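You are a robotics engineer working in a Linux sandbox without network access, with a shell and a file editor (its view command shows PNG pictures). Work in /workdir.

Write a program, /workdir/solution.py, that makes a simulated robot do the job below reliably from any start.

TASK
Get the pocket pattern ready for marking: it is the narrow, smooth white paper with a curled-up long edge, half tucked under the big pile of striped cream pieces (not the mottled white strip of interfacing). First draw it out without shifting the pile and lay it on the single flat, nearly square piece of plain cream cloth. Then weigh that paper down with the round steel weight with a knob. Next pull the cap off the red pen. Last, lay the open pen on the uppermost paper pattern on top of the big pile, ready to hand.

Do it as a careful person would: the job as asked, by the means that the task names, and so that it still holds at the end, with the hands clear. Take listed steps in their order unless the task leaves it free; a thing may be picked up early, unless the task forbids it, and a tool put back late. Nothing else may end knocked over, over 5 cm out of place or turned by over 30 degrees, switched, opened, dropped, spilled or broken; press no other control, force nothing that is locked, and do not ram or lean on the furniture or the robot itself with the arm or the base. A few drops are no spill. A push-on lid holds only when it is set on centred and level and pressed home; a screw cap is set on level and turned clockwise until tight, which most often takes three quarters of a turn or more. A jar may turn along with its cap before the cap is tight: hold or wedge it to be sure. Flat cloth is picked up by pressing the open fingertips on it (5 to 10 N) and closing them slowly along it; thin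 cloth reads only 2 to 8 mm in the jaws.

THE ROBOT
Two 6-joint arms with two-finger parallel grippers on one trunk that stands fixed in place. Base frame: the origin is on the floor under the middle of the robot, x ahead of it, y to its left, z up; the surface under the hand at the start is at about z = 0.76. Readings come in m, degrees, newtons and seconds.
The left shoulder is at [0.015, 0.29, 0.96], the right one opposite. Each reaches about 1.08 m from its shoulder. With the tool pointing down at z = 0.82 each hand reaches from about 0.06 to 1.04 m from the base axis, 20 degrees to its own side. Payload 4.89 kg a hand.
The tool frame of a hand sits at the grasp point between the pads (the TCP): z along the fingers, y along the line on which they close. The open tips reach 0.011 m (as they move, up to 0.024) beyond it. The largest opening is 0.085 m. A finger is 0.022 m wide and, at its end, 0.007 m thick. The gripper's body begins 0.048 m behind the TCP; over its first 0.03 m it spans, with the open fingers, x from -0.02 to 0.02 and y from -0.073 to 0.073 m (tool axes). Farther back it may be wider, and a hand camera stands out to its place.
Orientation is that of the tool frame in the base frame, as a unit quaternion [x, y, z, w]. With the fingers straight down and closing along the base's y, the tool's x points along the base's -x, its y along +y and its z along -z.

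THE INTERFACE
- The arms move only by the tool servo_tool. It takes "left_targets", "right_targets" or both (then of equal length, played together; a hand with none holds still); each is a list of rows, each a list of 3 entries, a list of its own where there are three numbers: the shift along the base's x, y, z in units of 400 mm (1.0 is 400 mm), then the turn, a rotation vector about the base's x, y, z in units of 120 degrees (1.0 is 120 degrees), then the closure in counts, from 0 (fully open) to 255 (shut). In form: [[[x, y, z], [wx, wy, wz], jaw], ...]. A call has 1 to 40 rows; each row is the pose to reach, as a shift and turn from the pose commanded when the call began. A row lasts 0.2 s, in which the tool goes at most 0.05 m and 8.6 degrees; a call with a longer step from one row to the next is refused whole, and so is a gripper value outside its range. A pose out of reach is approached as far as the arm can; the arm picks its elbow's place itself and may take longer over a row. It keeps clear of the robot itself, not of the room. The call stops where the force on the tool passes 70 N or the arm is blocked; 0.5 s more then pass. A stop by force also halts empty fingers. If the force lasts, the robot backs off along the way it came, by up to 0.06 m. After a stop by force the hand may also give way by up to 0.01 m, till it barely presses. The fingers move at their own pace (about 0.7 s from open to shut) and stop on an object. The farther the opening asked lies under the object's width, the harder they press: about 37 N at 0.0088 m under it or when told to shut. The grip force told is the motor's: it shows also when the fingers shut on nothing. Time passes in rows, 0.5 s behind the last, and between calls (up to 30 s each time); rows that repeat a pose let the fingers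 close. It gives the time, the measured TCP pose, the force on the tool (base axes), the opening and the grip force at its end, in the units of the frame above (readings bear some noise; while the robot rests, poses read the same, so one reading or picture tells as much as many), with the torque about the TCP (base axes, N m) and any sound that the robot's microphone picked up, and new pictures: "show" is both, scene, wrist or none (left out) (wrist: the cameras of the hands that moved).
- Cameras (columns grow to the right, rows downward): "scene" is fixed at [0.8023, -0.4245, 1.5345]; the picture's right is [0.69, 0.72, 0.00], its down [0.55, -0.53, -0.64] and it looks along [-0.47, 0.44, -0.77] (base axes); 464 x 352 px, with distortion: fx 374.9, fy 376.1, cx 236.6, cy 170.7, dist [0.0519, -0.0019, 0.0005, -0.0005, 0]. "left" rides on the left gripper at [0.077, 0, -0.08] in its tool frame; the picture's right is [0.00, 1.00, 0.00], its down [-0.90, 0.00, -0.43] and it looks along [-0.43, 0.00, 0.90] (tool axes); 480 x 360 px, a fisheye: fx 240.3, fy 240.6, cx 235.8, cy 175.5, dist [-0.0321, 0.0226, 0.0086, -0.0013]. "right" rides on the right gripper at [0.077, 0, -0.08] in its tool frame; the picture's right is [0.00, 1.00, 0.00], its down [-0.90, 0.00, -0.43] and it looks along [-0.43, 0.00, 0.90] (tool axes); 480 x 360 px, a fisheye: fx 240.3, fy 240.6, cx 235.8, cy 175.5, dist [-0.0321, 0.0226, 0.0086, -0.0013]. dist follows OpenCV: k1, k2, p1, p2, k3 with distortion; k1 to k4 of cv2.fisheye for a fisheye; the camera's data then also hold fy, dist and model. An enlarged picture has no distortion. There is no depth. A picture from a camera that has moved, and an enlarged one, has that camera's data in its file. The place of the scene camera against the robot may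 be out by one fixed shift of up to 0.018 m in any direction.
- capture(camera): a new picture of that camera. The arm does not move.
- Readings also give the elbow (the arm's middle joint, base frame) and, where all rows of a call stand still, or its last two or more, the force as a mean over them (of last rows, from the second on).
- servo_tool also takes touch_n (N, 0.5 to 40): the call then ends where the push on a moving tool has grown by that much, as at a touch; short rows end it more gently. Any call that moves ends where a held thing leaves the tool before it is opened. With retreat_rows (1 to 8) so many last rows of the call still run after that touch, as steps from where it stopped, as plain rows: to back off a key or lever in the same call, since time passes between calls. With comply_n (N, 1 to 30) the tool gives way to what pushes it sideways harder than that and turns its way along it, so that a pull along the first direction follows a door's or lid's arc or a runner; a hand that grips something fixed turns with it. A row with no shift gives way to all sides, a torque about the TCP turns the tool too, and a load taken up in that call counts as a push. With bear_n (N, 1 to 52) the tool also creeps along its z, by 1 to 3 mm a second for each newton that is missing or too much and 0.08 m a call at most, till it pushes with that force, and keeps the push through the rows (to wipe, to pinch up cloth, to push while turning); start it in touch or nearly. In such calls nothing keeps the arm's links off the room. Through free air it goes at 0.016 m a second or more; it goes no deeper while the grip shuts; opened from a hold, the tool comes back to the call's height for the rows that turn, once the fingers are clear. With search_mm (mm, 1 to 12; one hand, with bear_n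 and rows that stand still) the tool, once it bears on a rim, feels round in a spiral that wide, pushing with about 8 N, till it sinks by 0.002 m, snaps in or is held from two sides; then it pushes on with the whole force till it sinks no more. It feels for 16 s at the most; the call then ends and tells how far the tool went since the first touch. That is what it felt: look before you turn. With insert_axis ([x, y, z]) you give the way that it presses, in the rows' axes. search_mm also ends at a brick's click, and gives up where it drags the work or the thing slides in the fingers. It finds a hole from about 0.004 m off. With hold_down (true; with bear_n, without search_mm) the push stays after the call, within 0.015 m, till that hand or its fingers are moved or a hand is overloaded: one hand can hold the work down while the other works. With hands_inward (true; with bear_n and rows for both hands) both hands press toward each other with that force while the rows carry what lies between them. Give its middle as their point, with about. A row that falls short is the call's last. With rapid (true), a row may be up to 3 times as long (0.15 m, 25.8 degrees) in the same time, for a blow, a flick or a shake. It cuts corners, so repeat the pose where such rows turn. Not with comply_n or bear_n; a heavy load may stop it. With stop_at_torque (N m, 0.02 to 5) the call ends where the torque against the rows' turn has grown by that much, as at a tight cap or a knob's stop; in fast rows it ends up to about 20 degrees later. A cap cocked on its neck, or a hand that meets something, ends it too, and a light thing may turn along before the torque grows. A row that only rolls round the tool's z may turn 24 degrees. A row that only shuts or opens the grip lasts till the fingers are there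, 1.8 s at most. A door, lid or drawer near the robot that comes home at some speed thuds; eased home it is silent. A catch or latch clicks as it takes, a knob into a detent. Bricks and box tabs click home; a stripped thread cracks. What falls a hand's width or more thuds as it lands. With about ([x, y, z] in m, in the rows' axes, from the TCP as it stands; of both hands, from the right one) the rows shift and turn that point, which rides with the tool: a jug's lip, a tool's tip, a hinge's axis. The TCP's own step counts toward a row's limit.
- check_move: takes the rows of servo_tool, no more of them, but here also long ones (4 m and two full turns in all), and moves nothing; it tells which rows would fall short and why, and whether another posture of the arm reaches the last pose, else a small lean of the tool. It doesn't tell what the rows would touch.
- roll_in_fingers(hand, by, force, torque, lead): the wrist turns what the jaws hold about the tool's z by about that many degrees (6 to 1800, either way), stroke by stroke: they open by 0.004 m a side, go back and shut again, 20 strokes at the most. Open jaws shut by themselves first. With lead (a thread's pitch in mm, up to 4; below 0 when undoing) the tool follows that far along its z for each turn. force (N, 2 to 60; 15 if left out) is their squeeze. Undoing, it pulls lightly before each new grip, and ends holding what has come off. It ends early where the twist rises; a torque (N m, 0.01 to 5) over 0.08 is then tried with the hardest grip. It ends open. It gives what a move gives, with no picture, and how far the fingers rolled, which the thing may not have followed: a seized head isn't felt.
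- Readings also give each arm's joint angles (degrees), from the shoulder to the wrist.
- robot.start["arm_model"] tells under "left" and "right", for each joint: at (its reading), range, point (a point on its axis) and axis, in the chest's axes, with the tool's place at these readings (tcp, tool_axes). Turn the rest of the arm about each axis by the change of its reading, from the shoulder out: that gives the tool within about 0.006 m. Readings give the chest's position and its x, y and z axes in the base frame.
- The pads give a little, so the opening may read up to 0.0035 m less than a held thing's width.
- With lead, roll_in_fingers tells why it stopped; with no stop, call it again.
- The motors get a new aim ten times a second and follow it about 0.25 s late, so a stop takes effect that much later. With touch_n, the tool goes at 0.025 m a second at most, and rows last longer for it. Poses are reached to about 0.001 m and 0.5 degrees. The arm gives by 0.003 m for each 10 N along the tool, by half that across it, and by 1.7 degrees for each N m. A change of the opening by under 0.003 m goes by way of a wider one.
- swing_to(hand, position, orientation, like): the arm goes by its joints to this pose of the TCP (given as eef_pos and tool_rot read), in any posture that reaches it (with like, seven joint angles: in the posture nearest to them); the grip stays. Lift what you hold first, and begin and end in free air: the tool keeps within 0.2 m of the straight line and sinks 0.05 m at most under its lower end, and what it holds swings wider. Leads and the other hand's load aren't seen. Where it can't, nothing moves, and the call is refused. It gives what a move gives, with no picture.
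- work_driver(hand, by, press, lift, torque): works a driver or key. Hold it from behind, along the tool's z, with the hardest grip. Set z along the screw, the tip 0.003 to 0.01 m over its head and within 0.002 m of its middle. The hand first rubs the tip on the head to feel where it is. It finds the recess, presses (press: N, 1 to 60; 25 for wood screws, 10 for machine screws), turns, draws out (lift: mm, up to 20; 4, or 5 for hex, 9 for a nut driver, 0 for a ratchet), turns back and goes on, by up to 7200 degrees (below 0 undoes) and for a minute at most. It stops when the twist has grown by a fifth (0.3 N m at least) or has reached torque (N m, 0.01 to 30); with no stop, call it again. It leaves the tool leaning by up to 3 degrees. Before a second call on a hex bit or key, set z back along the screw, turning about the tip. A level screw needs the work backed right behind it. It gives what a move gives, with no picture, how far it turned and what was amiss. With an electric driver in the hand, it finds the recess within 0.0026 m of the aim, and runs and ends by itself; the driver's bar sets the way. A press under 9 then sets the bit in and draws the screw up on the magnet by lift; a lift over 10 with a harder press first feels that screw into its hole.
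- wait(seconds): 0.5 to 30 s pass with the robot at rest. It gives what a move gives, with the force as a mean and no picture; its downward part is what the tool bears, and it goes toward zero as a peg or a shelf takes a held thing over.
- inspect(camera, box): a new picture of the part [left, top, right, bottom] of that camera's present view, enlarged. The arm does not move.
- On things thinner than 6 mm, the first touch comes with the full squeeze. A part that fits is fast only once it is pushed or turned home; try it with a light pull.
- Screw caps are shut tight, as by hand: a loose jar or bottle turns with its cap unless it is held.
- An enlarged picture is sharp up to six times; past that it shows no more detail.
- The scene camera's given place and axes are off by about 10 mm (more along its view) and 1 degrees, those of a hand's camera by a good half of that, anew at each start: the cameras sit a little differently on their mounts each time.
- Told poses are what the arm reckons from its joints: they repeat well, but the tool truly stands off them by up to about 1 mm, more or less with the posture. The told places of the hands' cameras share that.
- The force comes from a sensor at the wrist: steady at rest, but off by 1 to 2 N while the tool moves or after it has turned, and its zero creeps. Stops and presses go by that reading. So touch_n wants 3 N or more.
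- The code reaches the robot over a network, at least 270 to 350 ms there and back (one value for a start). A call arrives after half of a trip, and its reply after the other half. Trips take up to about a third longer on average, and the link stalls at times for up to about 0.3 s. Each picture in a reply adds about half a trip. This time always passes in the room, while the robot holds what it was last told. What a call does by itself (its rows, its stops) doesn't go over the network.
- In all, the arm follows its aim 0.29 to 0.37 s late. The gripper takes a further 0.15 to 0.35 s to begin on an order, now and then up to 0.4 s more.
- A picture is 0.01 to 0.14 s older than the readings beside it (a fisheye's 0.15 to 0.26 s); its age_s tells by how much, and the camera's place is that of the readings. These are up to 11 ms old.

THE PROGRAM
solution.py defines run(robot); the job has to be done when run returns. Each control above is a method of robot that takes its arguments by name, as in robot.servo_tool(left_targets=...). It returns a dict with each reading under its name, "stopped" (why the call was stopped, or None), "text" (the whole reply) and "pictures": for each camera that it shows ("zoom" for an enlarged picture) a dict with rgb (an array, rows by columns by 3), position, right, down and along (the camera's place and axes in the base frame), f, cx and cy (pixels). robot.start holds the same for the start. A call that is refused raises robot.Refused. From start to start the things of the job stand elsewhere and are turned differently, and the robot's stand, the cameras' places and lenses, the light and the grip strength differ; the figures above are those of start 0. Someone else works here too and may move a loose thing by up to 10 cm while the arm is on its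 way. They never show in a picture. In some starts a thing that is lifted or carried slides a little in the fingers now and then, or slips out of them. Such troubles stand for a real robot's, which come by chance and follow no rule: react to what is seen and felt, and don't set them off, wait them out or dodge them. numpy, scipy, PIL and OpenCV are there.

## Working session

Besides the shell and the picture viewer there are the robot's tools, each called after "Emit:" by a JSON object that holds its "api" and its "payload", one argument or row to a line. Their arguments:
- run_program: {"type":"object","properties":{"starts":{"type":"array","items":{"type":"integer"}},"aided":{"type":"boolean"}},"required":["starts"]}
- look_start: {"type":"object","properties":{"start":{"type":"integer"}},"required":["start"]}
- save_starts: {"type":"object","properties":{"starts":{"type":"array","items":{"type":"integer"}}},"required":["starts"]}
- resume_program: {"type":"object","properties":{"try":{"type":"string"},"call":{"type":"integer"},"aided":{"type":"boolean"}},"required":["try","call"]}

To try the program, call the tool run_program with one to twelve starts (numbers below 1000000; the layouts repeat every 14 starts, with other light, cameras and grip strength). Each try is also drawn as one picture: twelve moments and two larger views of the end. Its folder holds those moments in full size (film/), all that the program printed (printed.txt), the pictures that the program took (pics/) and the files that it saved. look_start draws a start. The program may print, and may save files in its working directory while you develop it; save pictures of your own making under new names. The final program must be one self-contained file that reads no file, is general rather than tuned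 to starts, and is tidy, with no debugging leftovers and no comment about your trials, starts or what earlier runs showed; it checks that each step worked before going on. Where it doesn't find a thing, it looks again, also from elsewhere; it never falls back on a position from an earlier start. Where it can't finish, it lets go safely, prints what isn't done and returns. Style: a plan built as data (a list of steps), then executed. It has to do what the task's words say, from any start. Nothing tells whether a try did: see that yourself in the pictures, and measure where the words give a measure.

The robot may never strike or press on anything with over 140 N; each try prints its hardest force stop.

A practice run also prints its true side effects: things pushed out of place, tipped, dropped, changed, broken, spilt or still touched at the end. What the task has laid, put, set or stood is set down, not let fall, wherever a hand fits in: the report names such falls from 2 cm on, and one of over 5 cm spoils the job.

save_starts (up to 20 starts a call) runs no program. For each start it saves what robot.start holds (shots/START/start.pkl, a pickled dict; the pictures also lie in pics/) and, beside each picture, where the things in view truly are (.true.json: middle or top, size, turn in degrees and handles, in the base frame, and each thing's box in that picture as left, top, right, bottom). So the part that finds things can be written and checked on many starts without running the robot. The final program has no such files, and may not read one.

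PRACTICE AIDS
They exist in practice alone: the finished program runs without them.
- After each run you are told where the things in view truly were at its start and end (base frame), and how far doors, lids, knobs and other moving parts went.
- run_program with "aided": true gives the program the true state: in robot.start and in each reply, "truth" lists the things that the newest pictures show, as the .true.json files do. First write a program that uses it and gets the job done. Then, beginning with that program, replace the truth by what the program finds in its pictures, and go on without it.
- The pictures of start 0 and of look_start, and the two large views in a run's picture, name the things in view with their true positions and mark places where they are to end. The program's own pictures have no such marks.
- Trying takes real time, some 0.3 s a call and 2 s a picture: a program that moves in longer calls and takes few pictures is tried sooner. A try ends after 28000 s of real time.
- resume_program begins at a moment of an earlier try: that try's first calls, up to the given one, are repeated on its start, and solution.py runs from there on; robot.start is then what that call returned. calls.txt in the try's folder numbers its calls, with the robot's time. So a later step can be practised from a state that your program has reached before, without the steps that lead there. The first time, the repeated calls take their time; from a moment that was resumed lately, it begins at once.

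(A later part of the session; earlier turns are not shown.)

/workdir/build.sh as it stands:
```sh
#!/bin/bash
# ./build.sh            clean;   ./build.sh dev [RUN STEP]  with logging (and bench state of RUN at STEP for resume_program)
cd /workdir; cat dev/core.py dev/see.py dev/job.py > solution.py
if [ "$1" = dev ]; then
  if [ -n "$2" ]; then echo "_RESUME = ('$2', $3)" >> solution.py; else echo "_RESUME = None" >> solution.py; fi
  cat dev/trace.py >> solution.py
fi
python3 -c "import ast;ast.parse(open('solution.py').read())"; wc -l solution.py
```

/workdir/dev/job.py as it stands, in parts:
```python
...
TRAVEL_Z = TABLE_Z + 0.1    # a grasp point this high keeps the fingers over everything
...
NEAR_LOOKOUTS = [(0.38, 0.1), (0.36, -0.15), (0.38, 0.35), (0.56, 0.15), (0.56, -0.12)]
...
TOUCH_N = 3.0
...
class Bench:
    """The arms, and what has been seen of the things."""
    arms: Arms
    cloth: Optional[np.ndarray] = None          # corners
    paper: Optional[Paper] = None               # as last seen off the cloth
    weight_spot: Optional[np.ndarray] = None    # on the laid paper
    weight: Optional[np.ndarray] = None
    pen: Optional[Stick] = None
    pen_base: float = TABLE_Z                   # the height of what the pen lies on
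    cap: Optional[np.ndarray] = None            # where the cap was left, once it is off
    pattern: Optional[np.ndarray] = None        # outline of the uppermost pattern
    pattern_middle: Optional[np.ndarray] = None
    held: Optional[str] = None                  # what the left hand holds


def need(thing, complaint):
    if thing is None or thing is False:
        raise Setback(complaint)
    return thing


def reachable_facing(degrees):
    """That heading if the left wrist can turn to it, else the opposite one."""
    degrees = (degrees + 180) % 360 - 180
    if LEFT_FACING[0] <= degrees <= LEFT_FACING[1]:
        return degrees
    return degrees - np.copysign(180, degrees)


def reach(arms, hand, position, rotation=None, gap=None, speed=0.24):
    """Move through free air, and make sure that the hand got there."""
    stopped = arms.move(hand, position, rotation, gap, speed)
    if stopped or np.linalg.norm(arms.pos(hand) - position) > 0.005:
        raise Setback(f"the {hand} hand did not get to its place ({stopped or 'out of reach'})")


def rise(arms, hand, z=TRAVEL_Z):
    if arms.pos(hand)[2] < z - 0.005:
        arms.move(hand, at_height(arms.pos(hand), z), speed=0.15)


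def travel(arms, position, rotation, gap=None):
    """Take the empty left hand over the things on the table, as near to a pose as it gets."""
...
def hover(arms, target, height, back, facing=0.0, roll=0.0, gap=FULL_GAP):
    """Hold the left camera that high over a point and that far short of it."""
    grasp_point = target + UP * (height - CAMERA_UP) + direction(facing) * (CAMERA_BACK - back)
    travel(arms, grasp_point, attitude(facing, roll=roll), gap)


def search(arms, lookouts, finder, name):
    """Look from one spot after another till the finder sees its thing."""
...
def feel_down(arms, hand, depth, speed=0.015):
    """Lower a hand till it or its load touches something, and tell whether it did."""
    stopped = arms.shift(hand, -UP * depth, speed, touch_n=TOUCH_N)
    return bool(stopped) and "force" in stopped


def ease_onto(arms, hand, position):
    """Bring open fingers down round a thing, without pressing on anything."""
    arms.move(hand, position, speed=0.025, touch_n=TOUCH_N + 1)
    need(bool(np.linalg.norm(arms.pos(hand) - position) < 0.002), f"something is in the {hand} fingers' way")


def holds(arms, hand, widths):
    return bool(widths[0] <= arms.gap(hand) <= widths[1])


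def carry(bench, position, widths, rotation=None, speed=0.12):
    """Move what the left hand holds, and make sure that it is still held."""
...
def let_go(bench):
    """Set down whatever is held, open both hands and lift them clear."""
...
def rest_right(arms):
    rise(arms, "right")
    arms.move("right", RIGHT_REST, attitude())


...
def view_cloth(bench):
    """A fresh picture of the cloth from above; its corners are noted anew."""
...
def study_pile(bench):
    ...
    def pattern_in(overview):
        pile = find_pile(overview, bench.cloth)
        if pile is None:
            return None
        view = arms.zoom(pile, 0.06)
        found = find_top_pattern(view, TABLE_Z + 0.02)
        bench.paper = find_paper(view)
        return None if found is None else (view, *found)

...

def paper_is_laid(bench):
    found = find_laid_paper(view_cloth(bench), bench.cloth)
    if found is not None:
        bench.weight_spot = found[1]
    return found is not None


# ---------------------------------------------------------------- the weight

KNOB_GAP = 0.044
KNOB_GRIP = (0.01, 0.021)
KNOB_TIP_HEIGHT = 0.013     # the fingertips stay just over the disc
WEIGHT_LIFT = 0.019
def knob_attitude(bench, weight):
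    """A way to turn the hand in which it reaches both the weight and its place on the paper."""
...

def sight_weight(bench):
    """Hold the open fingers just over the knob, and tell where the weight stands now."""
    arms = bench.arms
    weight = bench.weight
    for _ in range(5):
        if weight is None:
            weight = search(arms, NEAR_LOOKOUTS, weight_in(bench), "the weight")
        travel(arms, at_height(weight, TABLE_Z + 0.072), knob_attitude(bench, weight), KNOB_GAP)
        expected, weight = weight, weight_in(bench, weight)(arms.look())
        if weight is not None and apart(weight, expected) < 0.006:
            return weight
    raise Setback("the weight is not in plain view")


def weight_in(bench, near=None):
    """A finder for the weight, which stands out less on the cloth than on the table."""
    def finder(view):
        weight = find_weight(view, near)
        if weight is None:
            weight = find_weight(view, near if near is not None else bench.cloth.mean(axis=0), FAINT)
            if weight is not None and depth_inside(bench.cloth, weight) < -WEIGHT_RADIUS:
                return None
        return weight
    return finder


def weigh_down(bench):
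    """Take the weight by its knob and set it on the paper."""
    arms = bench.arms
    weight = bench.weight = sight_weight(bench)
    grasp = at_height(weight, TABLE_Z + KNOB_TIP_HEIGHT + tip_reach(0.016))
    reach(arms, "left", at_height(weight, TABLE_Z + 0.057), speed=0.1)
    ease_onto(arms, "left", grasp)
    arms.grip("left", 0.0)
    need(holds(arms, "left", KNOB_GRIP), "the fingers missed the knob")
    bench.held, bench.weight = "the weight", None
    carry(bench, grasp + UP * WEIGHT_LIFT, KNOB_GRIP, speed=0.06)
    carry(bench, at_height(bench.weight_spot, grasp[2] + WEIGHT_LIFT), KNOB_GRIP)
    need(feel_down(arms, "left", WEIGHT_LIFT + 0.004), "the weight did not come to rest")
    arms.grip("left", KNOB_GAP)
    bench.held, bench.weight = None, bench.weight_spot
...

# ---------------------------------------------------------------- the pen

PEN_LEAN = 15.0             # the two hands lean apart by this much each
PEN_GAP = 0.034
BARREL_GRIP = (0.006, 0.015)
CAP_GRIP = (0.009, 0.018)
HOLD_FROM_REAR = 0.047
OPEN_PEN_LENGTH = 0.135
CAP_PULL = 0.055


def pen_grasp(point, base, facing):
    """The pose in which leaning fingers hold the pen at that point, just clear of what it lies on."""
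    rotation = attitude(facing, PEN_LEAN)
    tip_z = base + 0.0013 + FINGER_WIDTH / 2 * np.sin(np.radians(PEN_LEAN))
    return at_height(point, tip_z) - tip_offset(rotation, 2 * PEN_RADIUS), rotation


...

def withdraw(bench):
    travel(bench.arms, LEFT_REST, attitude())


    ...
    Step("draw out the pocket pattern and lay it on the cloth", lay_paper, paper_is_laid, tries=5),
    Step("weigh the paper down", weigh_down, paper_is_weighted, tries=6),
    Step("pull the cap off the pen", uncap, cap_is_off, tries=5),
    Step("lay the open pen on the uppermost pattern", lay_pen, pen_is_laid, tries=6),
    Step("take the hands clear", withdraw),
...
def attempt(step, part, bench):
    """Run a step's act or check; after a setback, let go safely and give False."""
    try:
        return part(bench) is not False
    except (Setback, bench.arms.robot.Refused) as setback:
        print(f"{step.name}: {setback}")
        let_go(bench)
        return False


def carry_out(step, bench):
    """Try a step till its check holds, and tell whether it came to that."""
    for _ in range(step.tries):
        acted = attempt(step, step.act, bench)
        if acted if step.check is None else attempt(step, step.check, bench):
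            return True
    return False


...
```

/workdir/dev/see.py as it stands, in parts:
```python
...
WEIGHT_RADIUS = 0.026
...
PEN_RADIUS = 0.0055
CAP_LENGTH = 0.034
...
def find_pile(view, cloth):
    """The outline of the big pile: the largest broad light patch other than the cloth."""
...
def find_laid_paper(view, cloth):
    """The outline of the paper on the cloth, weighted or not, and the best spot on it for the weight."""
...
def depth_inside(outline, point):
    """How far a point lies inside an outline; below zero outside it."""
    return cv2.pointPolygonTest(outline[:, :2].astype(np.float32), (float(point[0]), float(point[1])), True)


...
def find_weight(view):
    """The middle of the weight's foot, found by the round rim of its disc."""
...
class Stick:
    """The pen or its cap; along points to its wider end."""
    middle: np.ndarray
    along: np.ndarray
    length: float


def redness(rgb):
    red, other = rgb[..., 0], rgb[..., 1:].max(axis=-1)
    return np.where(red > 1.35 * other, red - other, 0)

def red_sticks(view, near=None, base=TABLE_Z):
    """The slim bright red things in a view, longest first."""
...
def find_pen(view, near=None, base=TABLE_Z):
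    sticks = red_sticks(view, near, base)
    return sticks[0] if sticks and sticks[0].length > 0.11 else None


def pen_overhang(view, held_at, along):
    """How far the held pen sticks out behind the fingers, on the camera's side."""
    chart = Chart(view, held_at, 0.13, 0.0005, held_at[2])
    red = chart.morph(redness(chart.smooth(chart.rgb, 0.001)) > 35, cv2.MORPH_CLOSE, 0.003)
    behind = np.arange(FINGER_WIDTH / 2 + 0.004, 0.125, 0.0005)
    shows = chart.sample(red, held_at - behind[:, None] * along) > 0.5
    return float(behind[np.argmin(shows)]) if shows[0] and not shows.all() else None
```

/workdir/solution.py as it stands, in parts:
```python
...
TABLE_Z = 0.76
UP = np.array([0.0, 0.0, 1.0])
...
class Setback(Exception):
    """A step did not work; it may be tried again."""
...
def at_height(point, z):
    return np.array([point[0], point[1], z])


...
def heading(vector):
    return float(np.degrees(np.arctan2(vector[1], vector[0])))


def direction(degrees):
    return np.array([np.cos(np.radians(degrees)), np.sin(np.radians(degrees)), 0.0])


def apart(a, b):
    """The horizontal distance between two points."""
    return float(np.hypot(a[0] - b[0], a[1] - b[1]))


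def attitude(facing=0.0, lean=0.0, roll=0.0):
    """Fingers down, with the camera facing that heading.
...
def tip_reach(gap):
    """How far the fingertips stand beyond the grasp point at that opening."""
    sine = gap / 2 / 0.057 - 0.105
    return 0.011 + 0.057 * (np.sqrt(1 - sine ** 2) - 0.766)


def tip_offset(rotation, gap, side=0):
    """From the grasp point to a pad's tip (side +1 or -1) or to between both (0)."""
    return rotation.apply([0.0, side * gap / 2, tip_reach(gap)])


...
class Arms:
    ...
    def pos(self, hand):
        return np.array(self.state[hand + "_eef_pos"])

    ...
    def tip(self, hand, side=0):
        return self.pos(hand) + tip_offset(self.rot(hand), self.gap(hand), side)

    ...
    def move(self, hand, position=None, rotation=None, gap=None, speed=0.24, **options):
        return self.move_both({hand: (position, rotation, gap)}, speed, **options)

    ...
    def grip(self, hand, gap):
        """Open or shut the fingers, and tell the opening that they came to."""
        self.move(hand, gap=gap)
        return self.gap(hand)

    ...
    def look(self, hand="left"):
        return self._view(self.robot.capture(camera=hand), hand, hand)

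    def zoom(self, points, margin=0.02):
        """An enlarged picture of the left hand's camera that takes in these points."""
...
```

```bash
cd /workdir && for s in 200 201 202 204 208 209; do echo $s; sed 's/[<-]attempt//g' runs/014_start$s/log.txt | grep 'set_pen_down\|matching\|grip<take_pen\|overhang ->\|carry<uncap\|grip<uncap' | grep -v rise | cut -c1-125; done; sed 's/[<-]attempt//g' runs/014_start*/log.txt | grep 'feel_down<lay_paper\|grip<lay_paper' | cut -c1-110
```

```text
200
    matching_height -> 0.782
    pen_overhang -> 0.05
[97.1] grip<take_pen<uncap left p=[0.4084, -0.0397, 0.7882] F=[-0.2, -0.1, -0.4] gap=0.0105 gf=24.6  
    pen_overhang -> 0.051
[107.0] grip<uncap right p=[0.4046, -0.1319, 0.7878] F=[-0.6, 0.2, 0.6] gap=0.0129 gf=24.5  
[110.8] carry<uncap left p=[0.4107, 0.0153, 0.7909] F=[0.3, -0.2, -0.3] gap=0.0105 gf=25.0  ['heard: pop']
[112.4] grip<uncap right p=[0.4047, -0.1318, 0.7878] F=[0.0, 0.3, 0.4] gap=0.034 gf=0.2  
    pen_overhang -> 0.051
[127.6] feel_down<set_pen_down<lay_pen left p=[0.5947, -0.1943, 0.8079] F=[-0.2, 0.1, 2.6] gap=0.0105 gf=24.8 stopped in row 
[128.8] set_pen_down<lay_pen left p=[0.5944, -0.1942, 0.8089] F=[0.1, 0.0, 1.0] gap=0.0105 gf=24.8  
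[130.3] grip<set_pen_down<lay_pen left p=[0.5945, -0.1942, 0.8089] F=[0.3, -0.3, 0.3] gap=0.0221 gf=0.0  
201
    matching_height -> 0.784
    pen_overhang -> 0.0495
[114.0] grip<take_pen<uncap left p=[0.3587, -0.0417, 0.7885] F=[0.1, 0.7, 0.2] gap=0.0101 gf=25.4  
    pen_overhang -> 0.0515
[123.5] grip<uncap right p=[0.3549, -0.1332, 0.7867] F=[-0.3, -0.6, -0.8] gap=0.0123 gf=24.8  
[127.2] carry<uncap left p=[0.3609, 0.0133, 0.791] F=[-0.2, 0.1, -0.5] gap=0.0101 gf=24.3  ['heard: pop']
[129.0] grip<uncap right p=[0.355, -0.1331, 0.7867] F=[0.1, 0.5, -0.4] gap=0.034 gf=0.0  
    pen_overhang -> 0.0515
[144.2] feel_down<set_pen_down<lay_pen left p=[0.5458, -0.1944, 0.8086] F=[0.7, -0.5, 1.9] gap=0.0101 gf=24.8 stopped in row 
[145.3] set_pen_down<lay_pen left p=[0.5447, -0.1946, 0.81] F=[0.3, -0.5, 0.5] gap=0.0101 gf=24.4  
[147.5] grip<set_pen_down<lay_pen left p=[0.5448, -0.1946, 0.8101] F=[0.3, -0.9, -0.2] gap=0.022 gf=0.1  
202
    matching_height -> 0.781
    pen_overhang -> 0.0505
[93.4] grip<take_pen<uncap left p=[0.4097, -0.0397, 0.7877] F=[-0.3, 0.1, 0.1] gap=0.0101 gf=21.0  
    pen_overhang -> 0.05
[103.1] grip<uncap right p=[0.4051, -0.133, 0.7877] F=[-0.1, -0.2, -0.1] gap=0.0124 gf=20.7  
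[106.8] carry<uncap left p=[0.4123, 0.0143, 0.7911] F=[-0.1, -0.2, -0.3] gap=0.0101 gf=20.6  ['heard: pop']
[108.4] grip<uncap right p=[0.4052, -0.1329, 0.7877] F=[0.5, 0.1, 0.0] gap=0.034 gf=0.1  
    pen_overhang -> 0.05
[123.3] feel_down<set_pen_down<lay_pen left p=[0.5957, -0.1938, 0.8081] F=[0.6, -0.1, 2.2] gap=0.0101 gf=20.8 stopped in row 
[124.4] set_pen_down<lay_pen left p=[0.5957, -0.1936, 0.8089] F=[0.4, -0.1, -0.2] gap=0.0101 gf=21.2  
[126.1] grip<set_pen_down<lay_pen left p=[0.5958, -0.1936, 0.8089] F=[0.7, 0.0, -0.4] gap=0.0225 gf=0.0  
204
    matching_height -> 0.784
    pen_overhang -> 0.05
[96.7] grip<take_pen<uncap left p=[0.3579, -0.0398, 0.7878] F=[-0.2, 0.0, 0.6] gap=0.0103 gf=30.9  
    pen_overhang -> 0.0505
[106.4] grip<uncap right p=[0.3532, -0.1334, 0.7877] F=[-1.4, 0.3, -0.5] gap=0.0127 gf=30.7  
[110.1] carry<uncap left p=[0.3601, 0.0151, 0.7908] F=[0.4, -0.1, -0.3] gap=0.0103 gf=30.3  ['heard: pop']
[111.7] grip<uncap right p=[0.3535, -0.1333, 0.7877] F=[0.4, 0.4, -0.2] gap=0.0341 gf=0.0  
    pen_overhang -> 0.0505
[126.9] feel_down<set_pen_down<lay_pen left p=[0.5463, -0.1933, 0.8093] F=[0.4, -0.3, 1.2] gap=0.0103 gf=30.6 stopped in row 
[128.1] set_pen_down<lay_pen left p=[0.546, -0.1933, 0.8102] F=[0.7, -0.3, 0.4] gap=0.0103 gf=30.8  
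[129.6] grip<set_pen_down<lay_pen left p=[0.546, -0.1934, 0.8101] F=[0.7, -0.4, 0.3] gap=0.0221 gf=0.1  
208
    matching_height -> 0.784
    pen_overhang -> 0.05
[117.2] grip<take_pen<uncap left p=[0.3587, -0.0409, 0.7876] F=[0.4, 0.6, 0.4] gap=0.0104 gf=43.8  
    pen_overhang -> 0.051
[126.9] grip<uncap right p=[0.3536, -0.1338, 0.7874] F=[-0.1, -0.1, 0.0] gap=0.0127 gf=43.9  
[130.6] carry<uncap left p=[0.3608, 0.014, 0.7908] F=[0.3, 0.3, -1.2] gap=0.0104 gf=43.2  ['heard: pop']
[132.3] grip<uncap right p=[0.3544, -0.1335, 0.7872] F=[0.2, 0.2, 0.0] gap=0.0335 gf=0.1  
    pen_overhang -> 0.0505
[147.4] feel_down<set_pen_down<lay_pen left p=[0.5451, -0.1917, 0.8084] F=[0.2, -0.5, 0.7] gap=0.0104 gf=44.2 stopped in row 
[148.6] set_pen_down<lay_pen left p=[0.5451, -0.1916, 0.8096] F=[0.9, -1.0, -0.3] gap=0.0104 gf=43.9  
[150.1] grip<set_pen_down<lay_pen left p=[0.5451, -0.1916, 0.8096] F=[0.5, -0.7, 0.3] gap=0.0221 gf=0.1  
209
    matching_height -> 0.783
    pen_overhang -> 0.0505
[101.0] grip<take_pen<uncap left p=[0.4573, 0.0108, 0.7873] F=[-0.8, 0.7, -0.2] gap=0.0105 gf=44.8  
    pen_overhang -> 0.05
[111.2] grip<uncap right p=[0.4527, -0.0829, 0.7879] F=[0.5, -0.1, -0.1] gap=0.0129 gf=44.9  
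[115.0] carry<uncap left p=[0.4596, 0.0655, 0.7911] F=[-0.5, 0.2, -0.6] gap=0.0105 gf=44.8  ['heard: pop']
[116.7] grip<uncap right p=[0.4526, -0.0829, 0.7879] F=[-0.1, 0.3, -0.8] gap=0.0336 gf=0.0  
    pen_overhang -> 0.05
[132.4] feel_down<set_pen_down<lay_pen left p=[0.6416, -0.14, 0.8082] F=[0.1, 1.2, 0.0] gap=0.0105 gf=44.9 stopped in row 10 
[133.6] set_pen_down<lay_pen left p=[0.6408, -0.1397, 0.8095] F=[-0.3, 0.4, -0.6] gap=0.0105 gf=44.3  
[135.2] grip<set_pen_down<lay_pen left p=[0.6409, -0.1397, 0.8096] F=[-0.2, 0.5, -0.4] gap=0.0219 gf=0.1  
[31.8] feel_down<lay_paper left p=[0.5547, -0.0485, 0.7859] F=[-0.1, 0.3, 0.9] gap=0.0156 gf=0.0 stopped in ro
[37.9] grip<lay_paper left p=[0.5543, -0.0696, 0.7872] F=[-0.1, 0.1, 0.3] gap=0.0017 gf=24.7  
[31.5] feel_down<lay_paper left p=[0.5045, -0.0492, 0.7862] F=[0.6, -0.3, 0.9] gap=0.0156 gf=0.0 stopped in ro
[37.3] grip<lay_paper left p=[0.5038, -0.0701, 0.7871] F=[0.0, 0.9, 0.0] gap=0.0015 gf=24.7  
[30.7] feel_down<lay_paper left p=[0.5552, -0.0489, 0.7867] F=[-0.2, 0.2, 0.5] gap=0.016 gf=0.2 stopped in row
[36.5] grip<lay_paper left p=[0.5546, -0.0708, 0.7879] F=[0.2, 0.0, -0.1] gap=0.0017 gf=20.7  
[30.7] feel_down<lay_paper left p=[0.5045, -0.0493, 0.7868] F=[-0.9, -0.6, 1.4] gap=0.0163 gf=0.1 stopped in r
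[36.8] grip<lay_paper left p=[0.5044, -0.0708, 0.788] F=[0.0, 0.3, 0.1] gap=0.0017 gf=31.3  
[30.6] feel_down<lay_paper left p=[0.604, -0.0998, 0.7866] F=[0.2, 0.2, 0.2] gap=0.016 gf=0.0 stopped in row 9
[36.4] grip<lay_paper left p=[0.6036, -0.1208, 0.7878] F=[0.2, 0.9, -1.3] gap=0.0015 gf=28.8  
[31.0] feel_down<lay_paper left p=[0.5037, -0.0497, 0.7863] F=[-0.6, -0.3, -0.5] gap=0.0164 gf=0.2 stopped in 
[36.8] grip<lay_paper left p=[0.5034, -0.0709, 0.7866] F=[0.1, -0.4, -0.1] gap=0.0016 gf=43.9  
[32.9] feel_down<lay_paper left p=[0.6034, 0.0009, 0.786] F=[-0.4, -0.2, 1.1] gap=0.0156 gf=0.1 stopped in row
[39.2] grip<lay_paper left p=[0.6029, -0.0201, 0.7873] F=[-0.8, 0.2, -0.3] gap=0.0015 gf=44.8  
[30.6] feel_down<lay_paper left p=[0.5558, -0.1009, 0.7874] F=[1.1, -0.5, 0.6] gap=0.016 gf=0.1 stopped in row
[36.6] grip<lay_paper left p=[0.5555, -0.1215, 0.7885] F=[0.7, 0.0, 0.0] gap=0.0017 gf=34.7  
```

```bash
cd /workdir && python3 - <<'EOF'
p='dev/job.py'; s=open(p).read()
def swap(a,b,new):
    global s
    old=s[s.index(a):s.index(b)]; s=s.replace(old,new)

s=s.replace('''    pen_base: float = TABLE_Z                   # the height of what the pen lies on
    cap: Optional[np.ndarray] = None            # where the cap was left, once it is off
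''','''    cap: Optional[np.ndarray] = None            # where the right hand gripped the cap
    pile: Optional[np.ndarray] = None           # outline
''')
s=s.replace('''        pile = find_pile(overview, bench.cloth)
        if pile is None:
            return None
        view = arms.zoom(pile, 0.06)
''','''        bench.pile = find_pile(overview, bench.cloth)
        if bench.pile is None:
            return None
        view = arms.zoom(bench.pile, 0.06)
''')

swap('def ease_onto(','def holds(','''def ease_onto(arms, hand, position):
    """Bring open fingers down round a thing; where they meet its support early, just clear of that."""
    if arms.move(hand, position, speed=0.025, touch_n=TOUCH_N + 1) and arms.pos(hand)[2] > position[2] + 0.001:
        arms.shift(hand, UP * 0.003)


''')

swap('def paper_is_laid(bench):','# ---------------------------------------------------------------- the weight','''def laid_paper(bench, view):
    """The paper's outline on the cloth, or None; a picture filled by the cloth is the least glaring."""
    middle = bench.cloth.mean(axis=0)
    closer = bench.arms.zoom(middle + 0.8 * (bench.cloth - middle), 0.0)
    found = find_laid_paper(closer, bench.cloth) or find_laid_paper(view, bench.cloth)
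    if found is None:
        return None
    outline, bench.weight_spot = found
    return outline


def paper_is_laid(bench):
    return laid_paper(bench, view_cloth(bench)) is not None


''')

swap('def sight_weight(bench):','# ---------------------------------------------------------------- the pen','''def sight_weight(bench):
    """Hold the open fingers just over the knob, and tell where the weight stands now."""
    arms = bench.arms
    weight = bench.weight
    for _ in range(5):
        if weight is None:
            weight = search(arms, NEAR_LOOKOUTS, find_weight, "the weight")
        travel(arms, at_height(weight, TABLE_Z + 0.072), knob_attitude(bench, weight), KNOB_GAP)
        expected, weight = weight, find_weight(arms.look())
        if weight is None:
            weight = find_weight(arms.zoom(expected, 0.04))
        if weight is not None and apart(weight, expected) < 0.006:
            return weight
    raise Setback("the weight is not in plain view")


def weigh_down(bench):
    """Take the weight by its knob and set it on the paper."""
    arms = bench.arms
    weight = sight_weight(bench)
    bench.weight = None
    grasp = at_height(weight, TABLE_Z + KNOB_TIP_HEIGHT + tip_reach(0.016))
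    reach(arms, "left", at_height(weight, TABLE_Z + 0.057), speed=0.1)
    ease_onto(arms, "left", grasp)
    arms.grip("left", 0.0)
    need(holds(arms, "left", KNOB_GRIP), "the fingers missed the knob")
    bench.held = "the weight"
    carrying_z = arms.pos("left")[2] + WEIGHT_LIFT
    carry(bench, at_height(grasp, carrying_z), KNOB_GRIP, speed=0.06)
    carry(bench, at_height(bench.weight_spot, carrying_z), KNOB_GRIP)
    need(feel_down(arms, "left", WEIGHT_LIFT + 0.006), "the weight did not come to rest")
    arms.grip("left", KNOB_GAP)
    bench.held = None


def paper_is_weighted(bench):
    view = view_cloth(bench)
    paper = need(laid_paper(bench, view), "the paper is not in plain view on the cloth")
    bench.weight = find_weight(view)
    return bench.weight is not None and depth_inside(paper, bench.weight) > 0.75 * WEIGHT_RADIUS


''')

swap('def pen_grasp(','def withdraw(bench):','''def pen_grasp(point, facing):
    """The pose in which leaning fingers hold that point of the pen's axis."""
    rotation = attitude(facing, PEN_LEAN)
    return point - UP * AXIS_OVER_TIP - tip_offset(rotation, 2 * PEN_RADIUS), rotation


def pen_axis_point(arms):
    """The point of the held pen's axis between the left fingers."""
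    return arms.tip("left") + UP * AXIS_OVER_TIP


def support_under(bench, point):
    """The height of what lies under a point: the table, the pile or its sloping rim."""
    share = np.clip(depth_inside(bench.pile, point) / PILE_RIM, 0, 1)
    return TABLE_Z + share * (bench.pattern_middle[2] - TABLE_Z)


def sight_pen(bench):
    """Look at the pen from close above till it lies still where it was expected."""
    arms = bench.arms
    pen, bench.pen = bench.pen, None
    for _ in range(5):
        if pen is None:
            pen = search(arms, NEAR_LOOKOUTS, find_pen, "the red pen")
        base = support_under(bench, pen.middle)
        facing = (heading(pen.along) + 170) % 180 - 170
        hover(arms, at_height(pen.middle, base), 0.17, 0.055, facing, gap=0.06)
        expected, pen = pen, find_pen(arms.look(), pen.middle, base)
        if pen is not None and apart(pen.middle, expected.middle) < 0.015 and abs(pen.along @ expected.along) > 0.97:
            return find_pen(arms.zoom(pen.ends), pen.middle, base) or pen
    raise Setback("the red pen is not in plain view")


def take_pen(bench, pen):
    """Grip the barrel with the left hand."""
    arms = bench.arms
    facing = reachable_facing(heading(pen.along))
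    along = direction(facing)
    grasp, rotation = pen_grasp(pen.middle - along * (pen.length / 2 - HOLD_FROM_REAR), facing)
    sink = pen.middle[2] - PEN_RADIUS - TABLE_Z
    near_pile = depth_inside(bench.pile, grasp) > -PEN_GAP
    clearance = 0.018 + near_pile * (bench.pattern_middle[2] - TABLE_Z - sink)
    travel(arms, grasp + UP * (clearance + 0.022), rotation, PEN_GAP)
    reach(arms, "left", grasp + UP * clearance, rotation, speed=0.1)
    overhang = pen_overhang(arms.look(), at_height(arms.tip("left"), pen.middle[2]), along)
    need(overhang is not None and abs(overhang - HOLD_FROM_REAR) < 0.015, "the pen is no longer under the fingers")
    ease_onto(arms, "left", grasp - UP * sink)
    arms.grip("left", 0.0)
    need(holds(arms, "left", BARREL_GRIP), "the fingers missed the pen")
    bench.held = "the pen"


def held_overhang(bench):
    arms = bench.arms
    return need(pen_overhang(arms.look(), pen_axis_point(arms), direction(arms.facing("left"))),
                "the pen does not sit well in the fingers")


def set_pen_down(bench, depth):
    arms = bench.arms
    need(feel_down(arms, "left", depth, 0.012), "the pen did not come to rest")
    arms.shift("left", UP * 0.0015)
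    arms.grip("left", 0.022)
    bench.held = None
    rise(arms, "left")


def uncap(bench):
    """Hold the cap on the table with the right hand and draw the pen out of it with the left."""
    arms = bench.arms
    pen = sight_pen(bench)
    take_pen(bench, pen)
    overhang = held_overhang(bench)
    facing = arms.facing("left")
    along = direction(facing)
    cap = pen_axis_point(arms) + along * (pen.length - overhang - CAP_LENGTH / 2)
    grasp, rotation = pen_grasp(cap, facing + 180)
    reach(arms, "right", grasp + along * 0.04 + UP * 0.09, rotation, PEN_GAP)
    reach(arms, "right", grasp + UP * 0.018, rotation, speed=0.12)
    ease_onto(arms, "right", grasp)
    arms.grip("right", 0.0)
    need(holds(arms, "right", CAP_GRIP), "the fingers missed the cap")
    bench.cap = cap
    carry(bench, arms.pos("left") - along * CAP_PULL + UP * 0.003, BARREL_GRIP, speed=0.025)
    need(holds(arms, "right", CAP_GRIP), "the cap slipped out of the fingers")
    arms.grip("right", PEN_GAP)


def cap_is_off(bench):
    """The cap must be seen lying by itself, by the right hand as it backs away or else by the left."""
    arms = bench.arms
    if bench.cap is None:
        return False
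    if bench.held:
        rise(arms, "right", TRAVEL_Z + 0.01)
        view = arms.look("right")
        rest_right(arms)
    else:
        hover(arms, bench.cap, 0.2, 0.05, arms.facing("left"), gap=0.06)
        view = arms.look()
    sticks = red_sticks(view, bench.cap, bench.cap[2] - PEN_RADIUS)
    return any(stick.length < 1.6 * CAP_LENGTH and apart(stick.middle, bench.cap) < 0.06 for stick in sticks)


def lay_pen(bench):
    """Lay the open pen across the middle of the uppermost pattern."""
    arms = bench.arms
    if not bench.held:
        take_pen(bench, sight_pen(bench))
    above = bench.pattern_middle[2] + 0.018
    carry(bench, arms.pos("left") + UP * max(0.012, above - arms.tip("left")[2]), BARREL_GRIP, speed=0.08)
    to_middle = direction(arms.facing("left")) * (OPEN_PEN_LENGTH / 2 - held_overhang(bench))
    shift = at_height(bench.pattern_middle - to_middle - pen_axis_point(arms), 0.0)
    carry(bench, arms.pos("left") + shift, BARREL_GRIP)
    set_pen_down(bench, arms.tip("left")[2] - bench.pattern_middle[2] + 0.005)


def pen_is_laid(bench):
    arms = bench.arms
    hover(arms, bench.pattern_middle, 0.2, 0.06, arms.facing("left"), gap=0.06)
    bench.pen = find_pen(arms.look(), bench.pattern_middle, bench.pattern_middle[2])
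    return (bench.pen is not None and depth_inside(bench.pattern, bench.pen.middle) > 0.04
            and all(depth_inside(bench.pattern, end) > -0.005 for end in bench.pen.ends))


''')
s=s.replace("CAP_PULL = 0.055\n","CAP_PULL = 0.055\nAXIS_OVER_TIP = 0.0014      # with it the fingers' lower corners stay just over the table\nPILE_RIM = 0.025\n")
s=s.replace("paper_is_weighted, tries=6","paper_is_weighted, tries=12").replace("cap_is_off, tries=5","cap_is_off, tries=8").replace("pen_is_laid, tries=6","pen_is_laid, tries=12")
s=s.replace('''    try:
        return part(bench) is not False
''','''    try:
        outcome = part(bench)
        return outcome is None or bool(outcome)
''')
s=s.replace('''        if acted if step.check is None else attempt(step, step.check, bench):
            return True
''','''        if acted if step.check is None else attempt(step, step.check, bench):
            return True
        let_go(bench)
''')
s=s.replace('''        print(f"{step.name}: {setback}")
        let_go(bench)
        return False''','''        print(f"{step.name}: {setback}")
        let_go(bench)
        return False''')
open(p,'w').write(s)

p='dev/see.py'; s=open(p).read()
s=s.replace('''    along: np.ndarray
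    length: float
''','''    along: np.ndarray
    length: float

    @property
    def ends(self):
        return self.middle + np.outer([-0.5, 0.5], self.along) * self.length
''')
open(p,'w').write(s)
EOF
./build.sh dev; python3 -m pyflakes solution.py 2>&1 | head
```

```text
1295 solution.py
python3.13: No module named pyflakes
```

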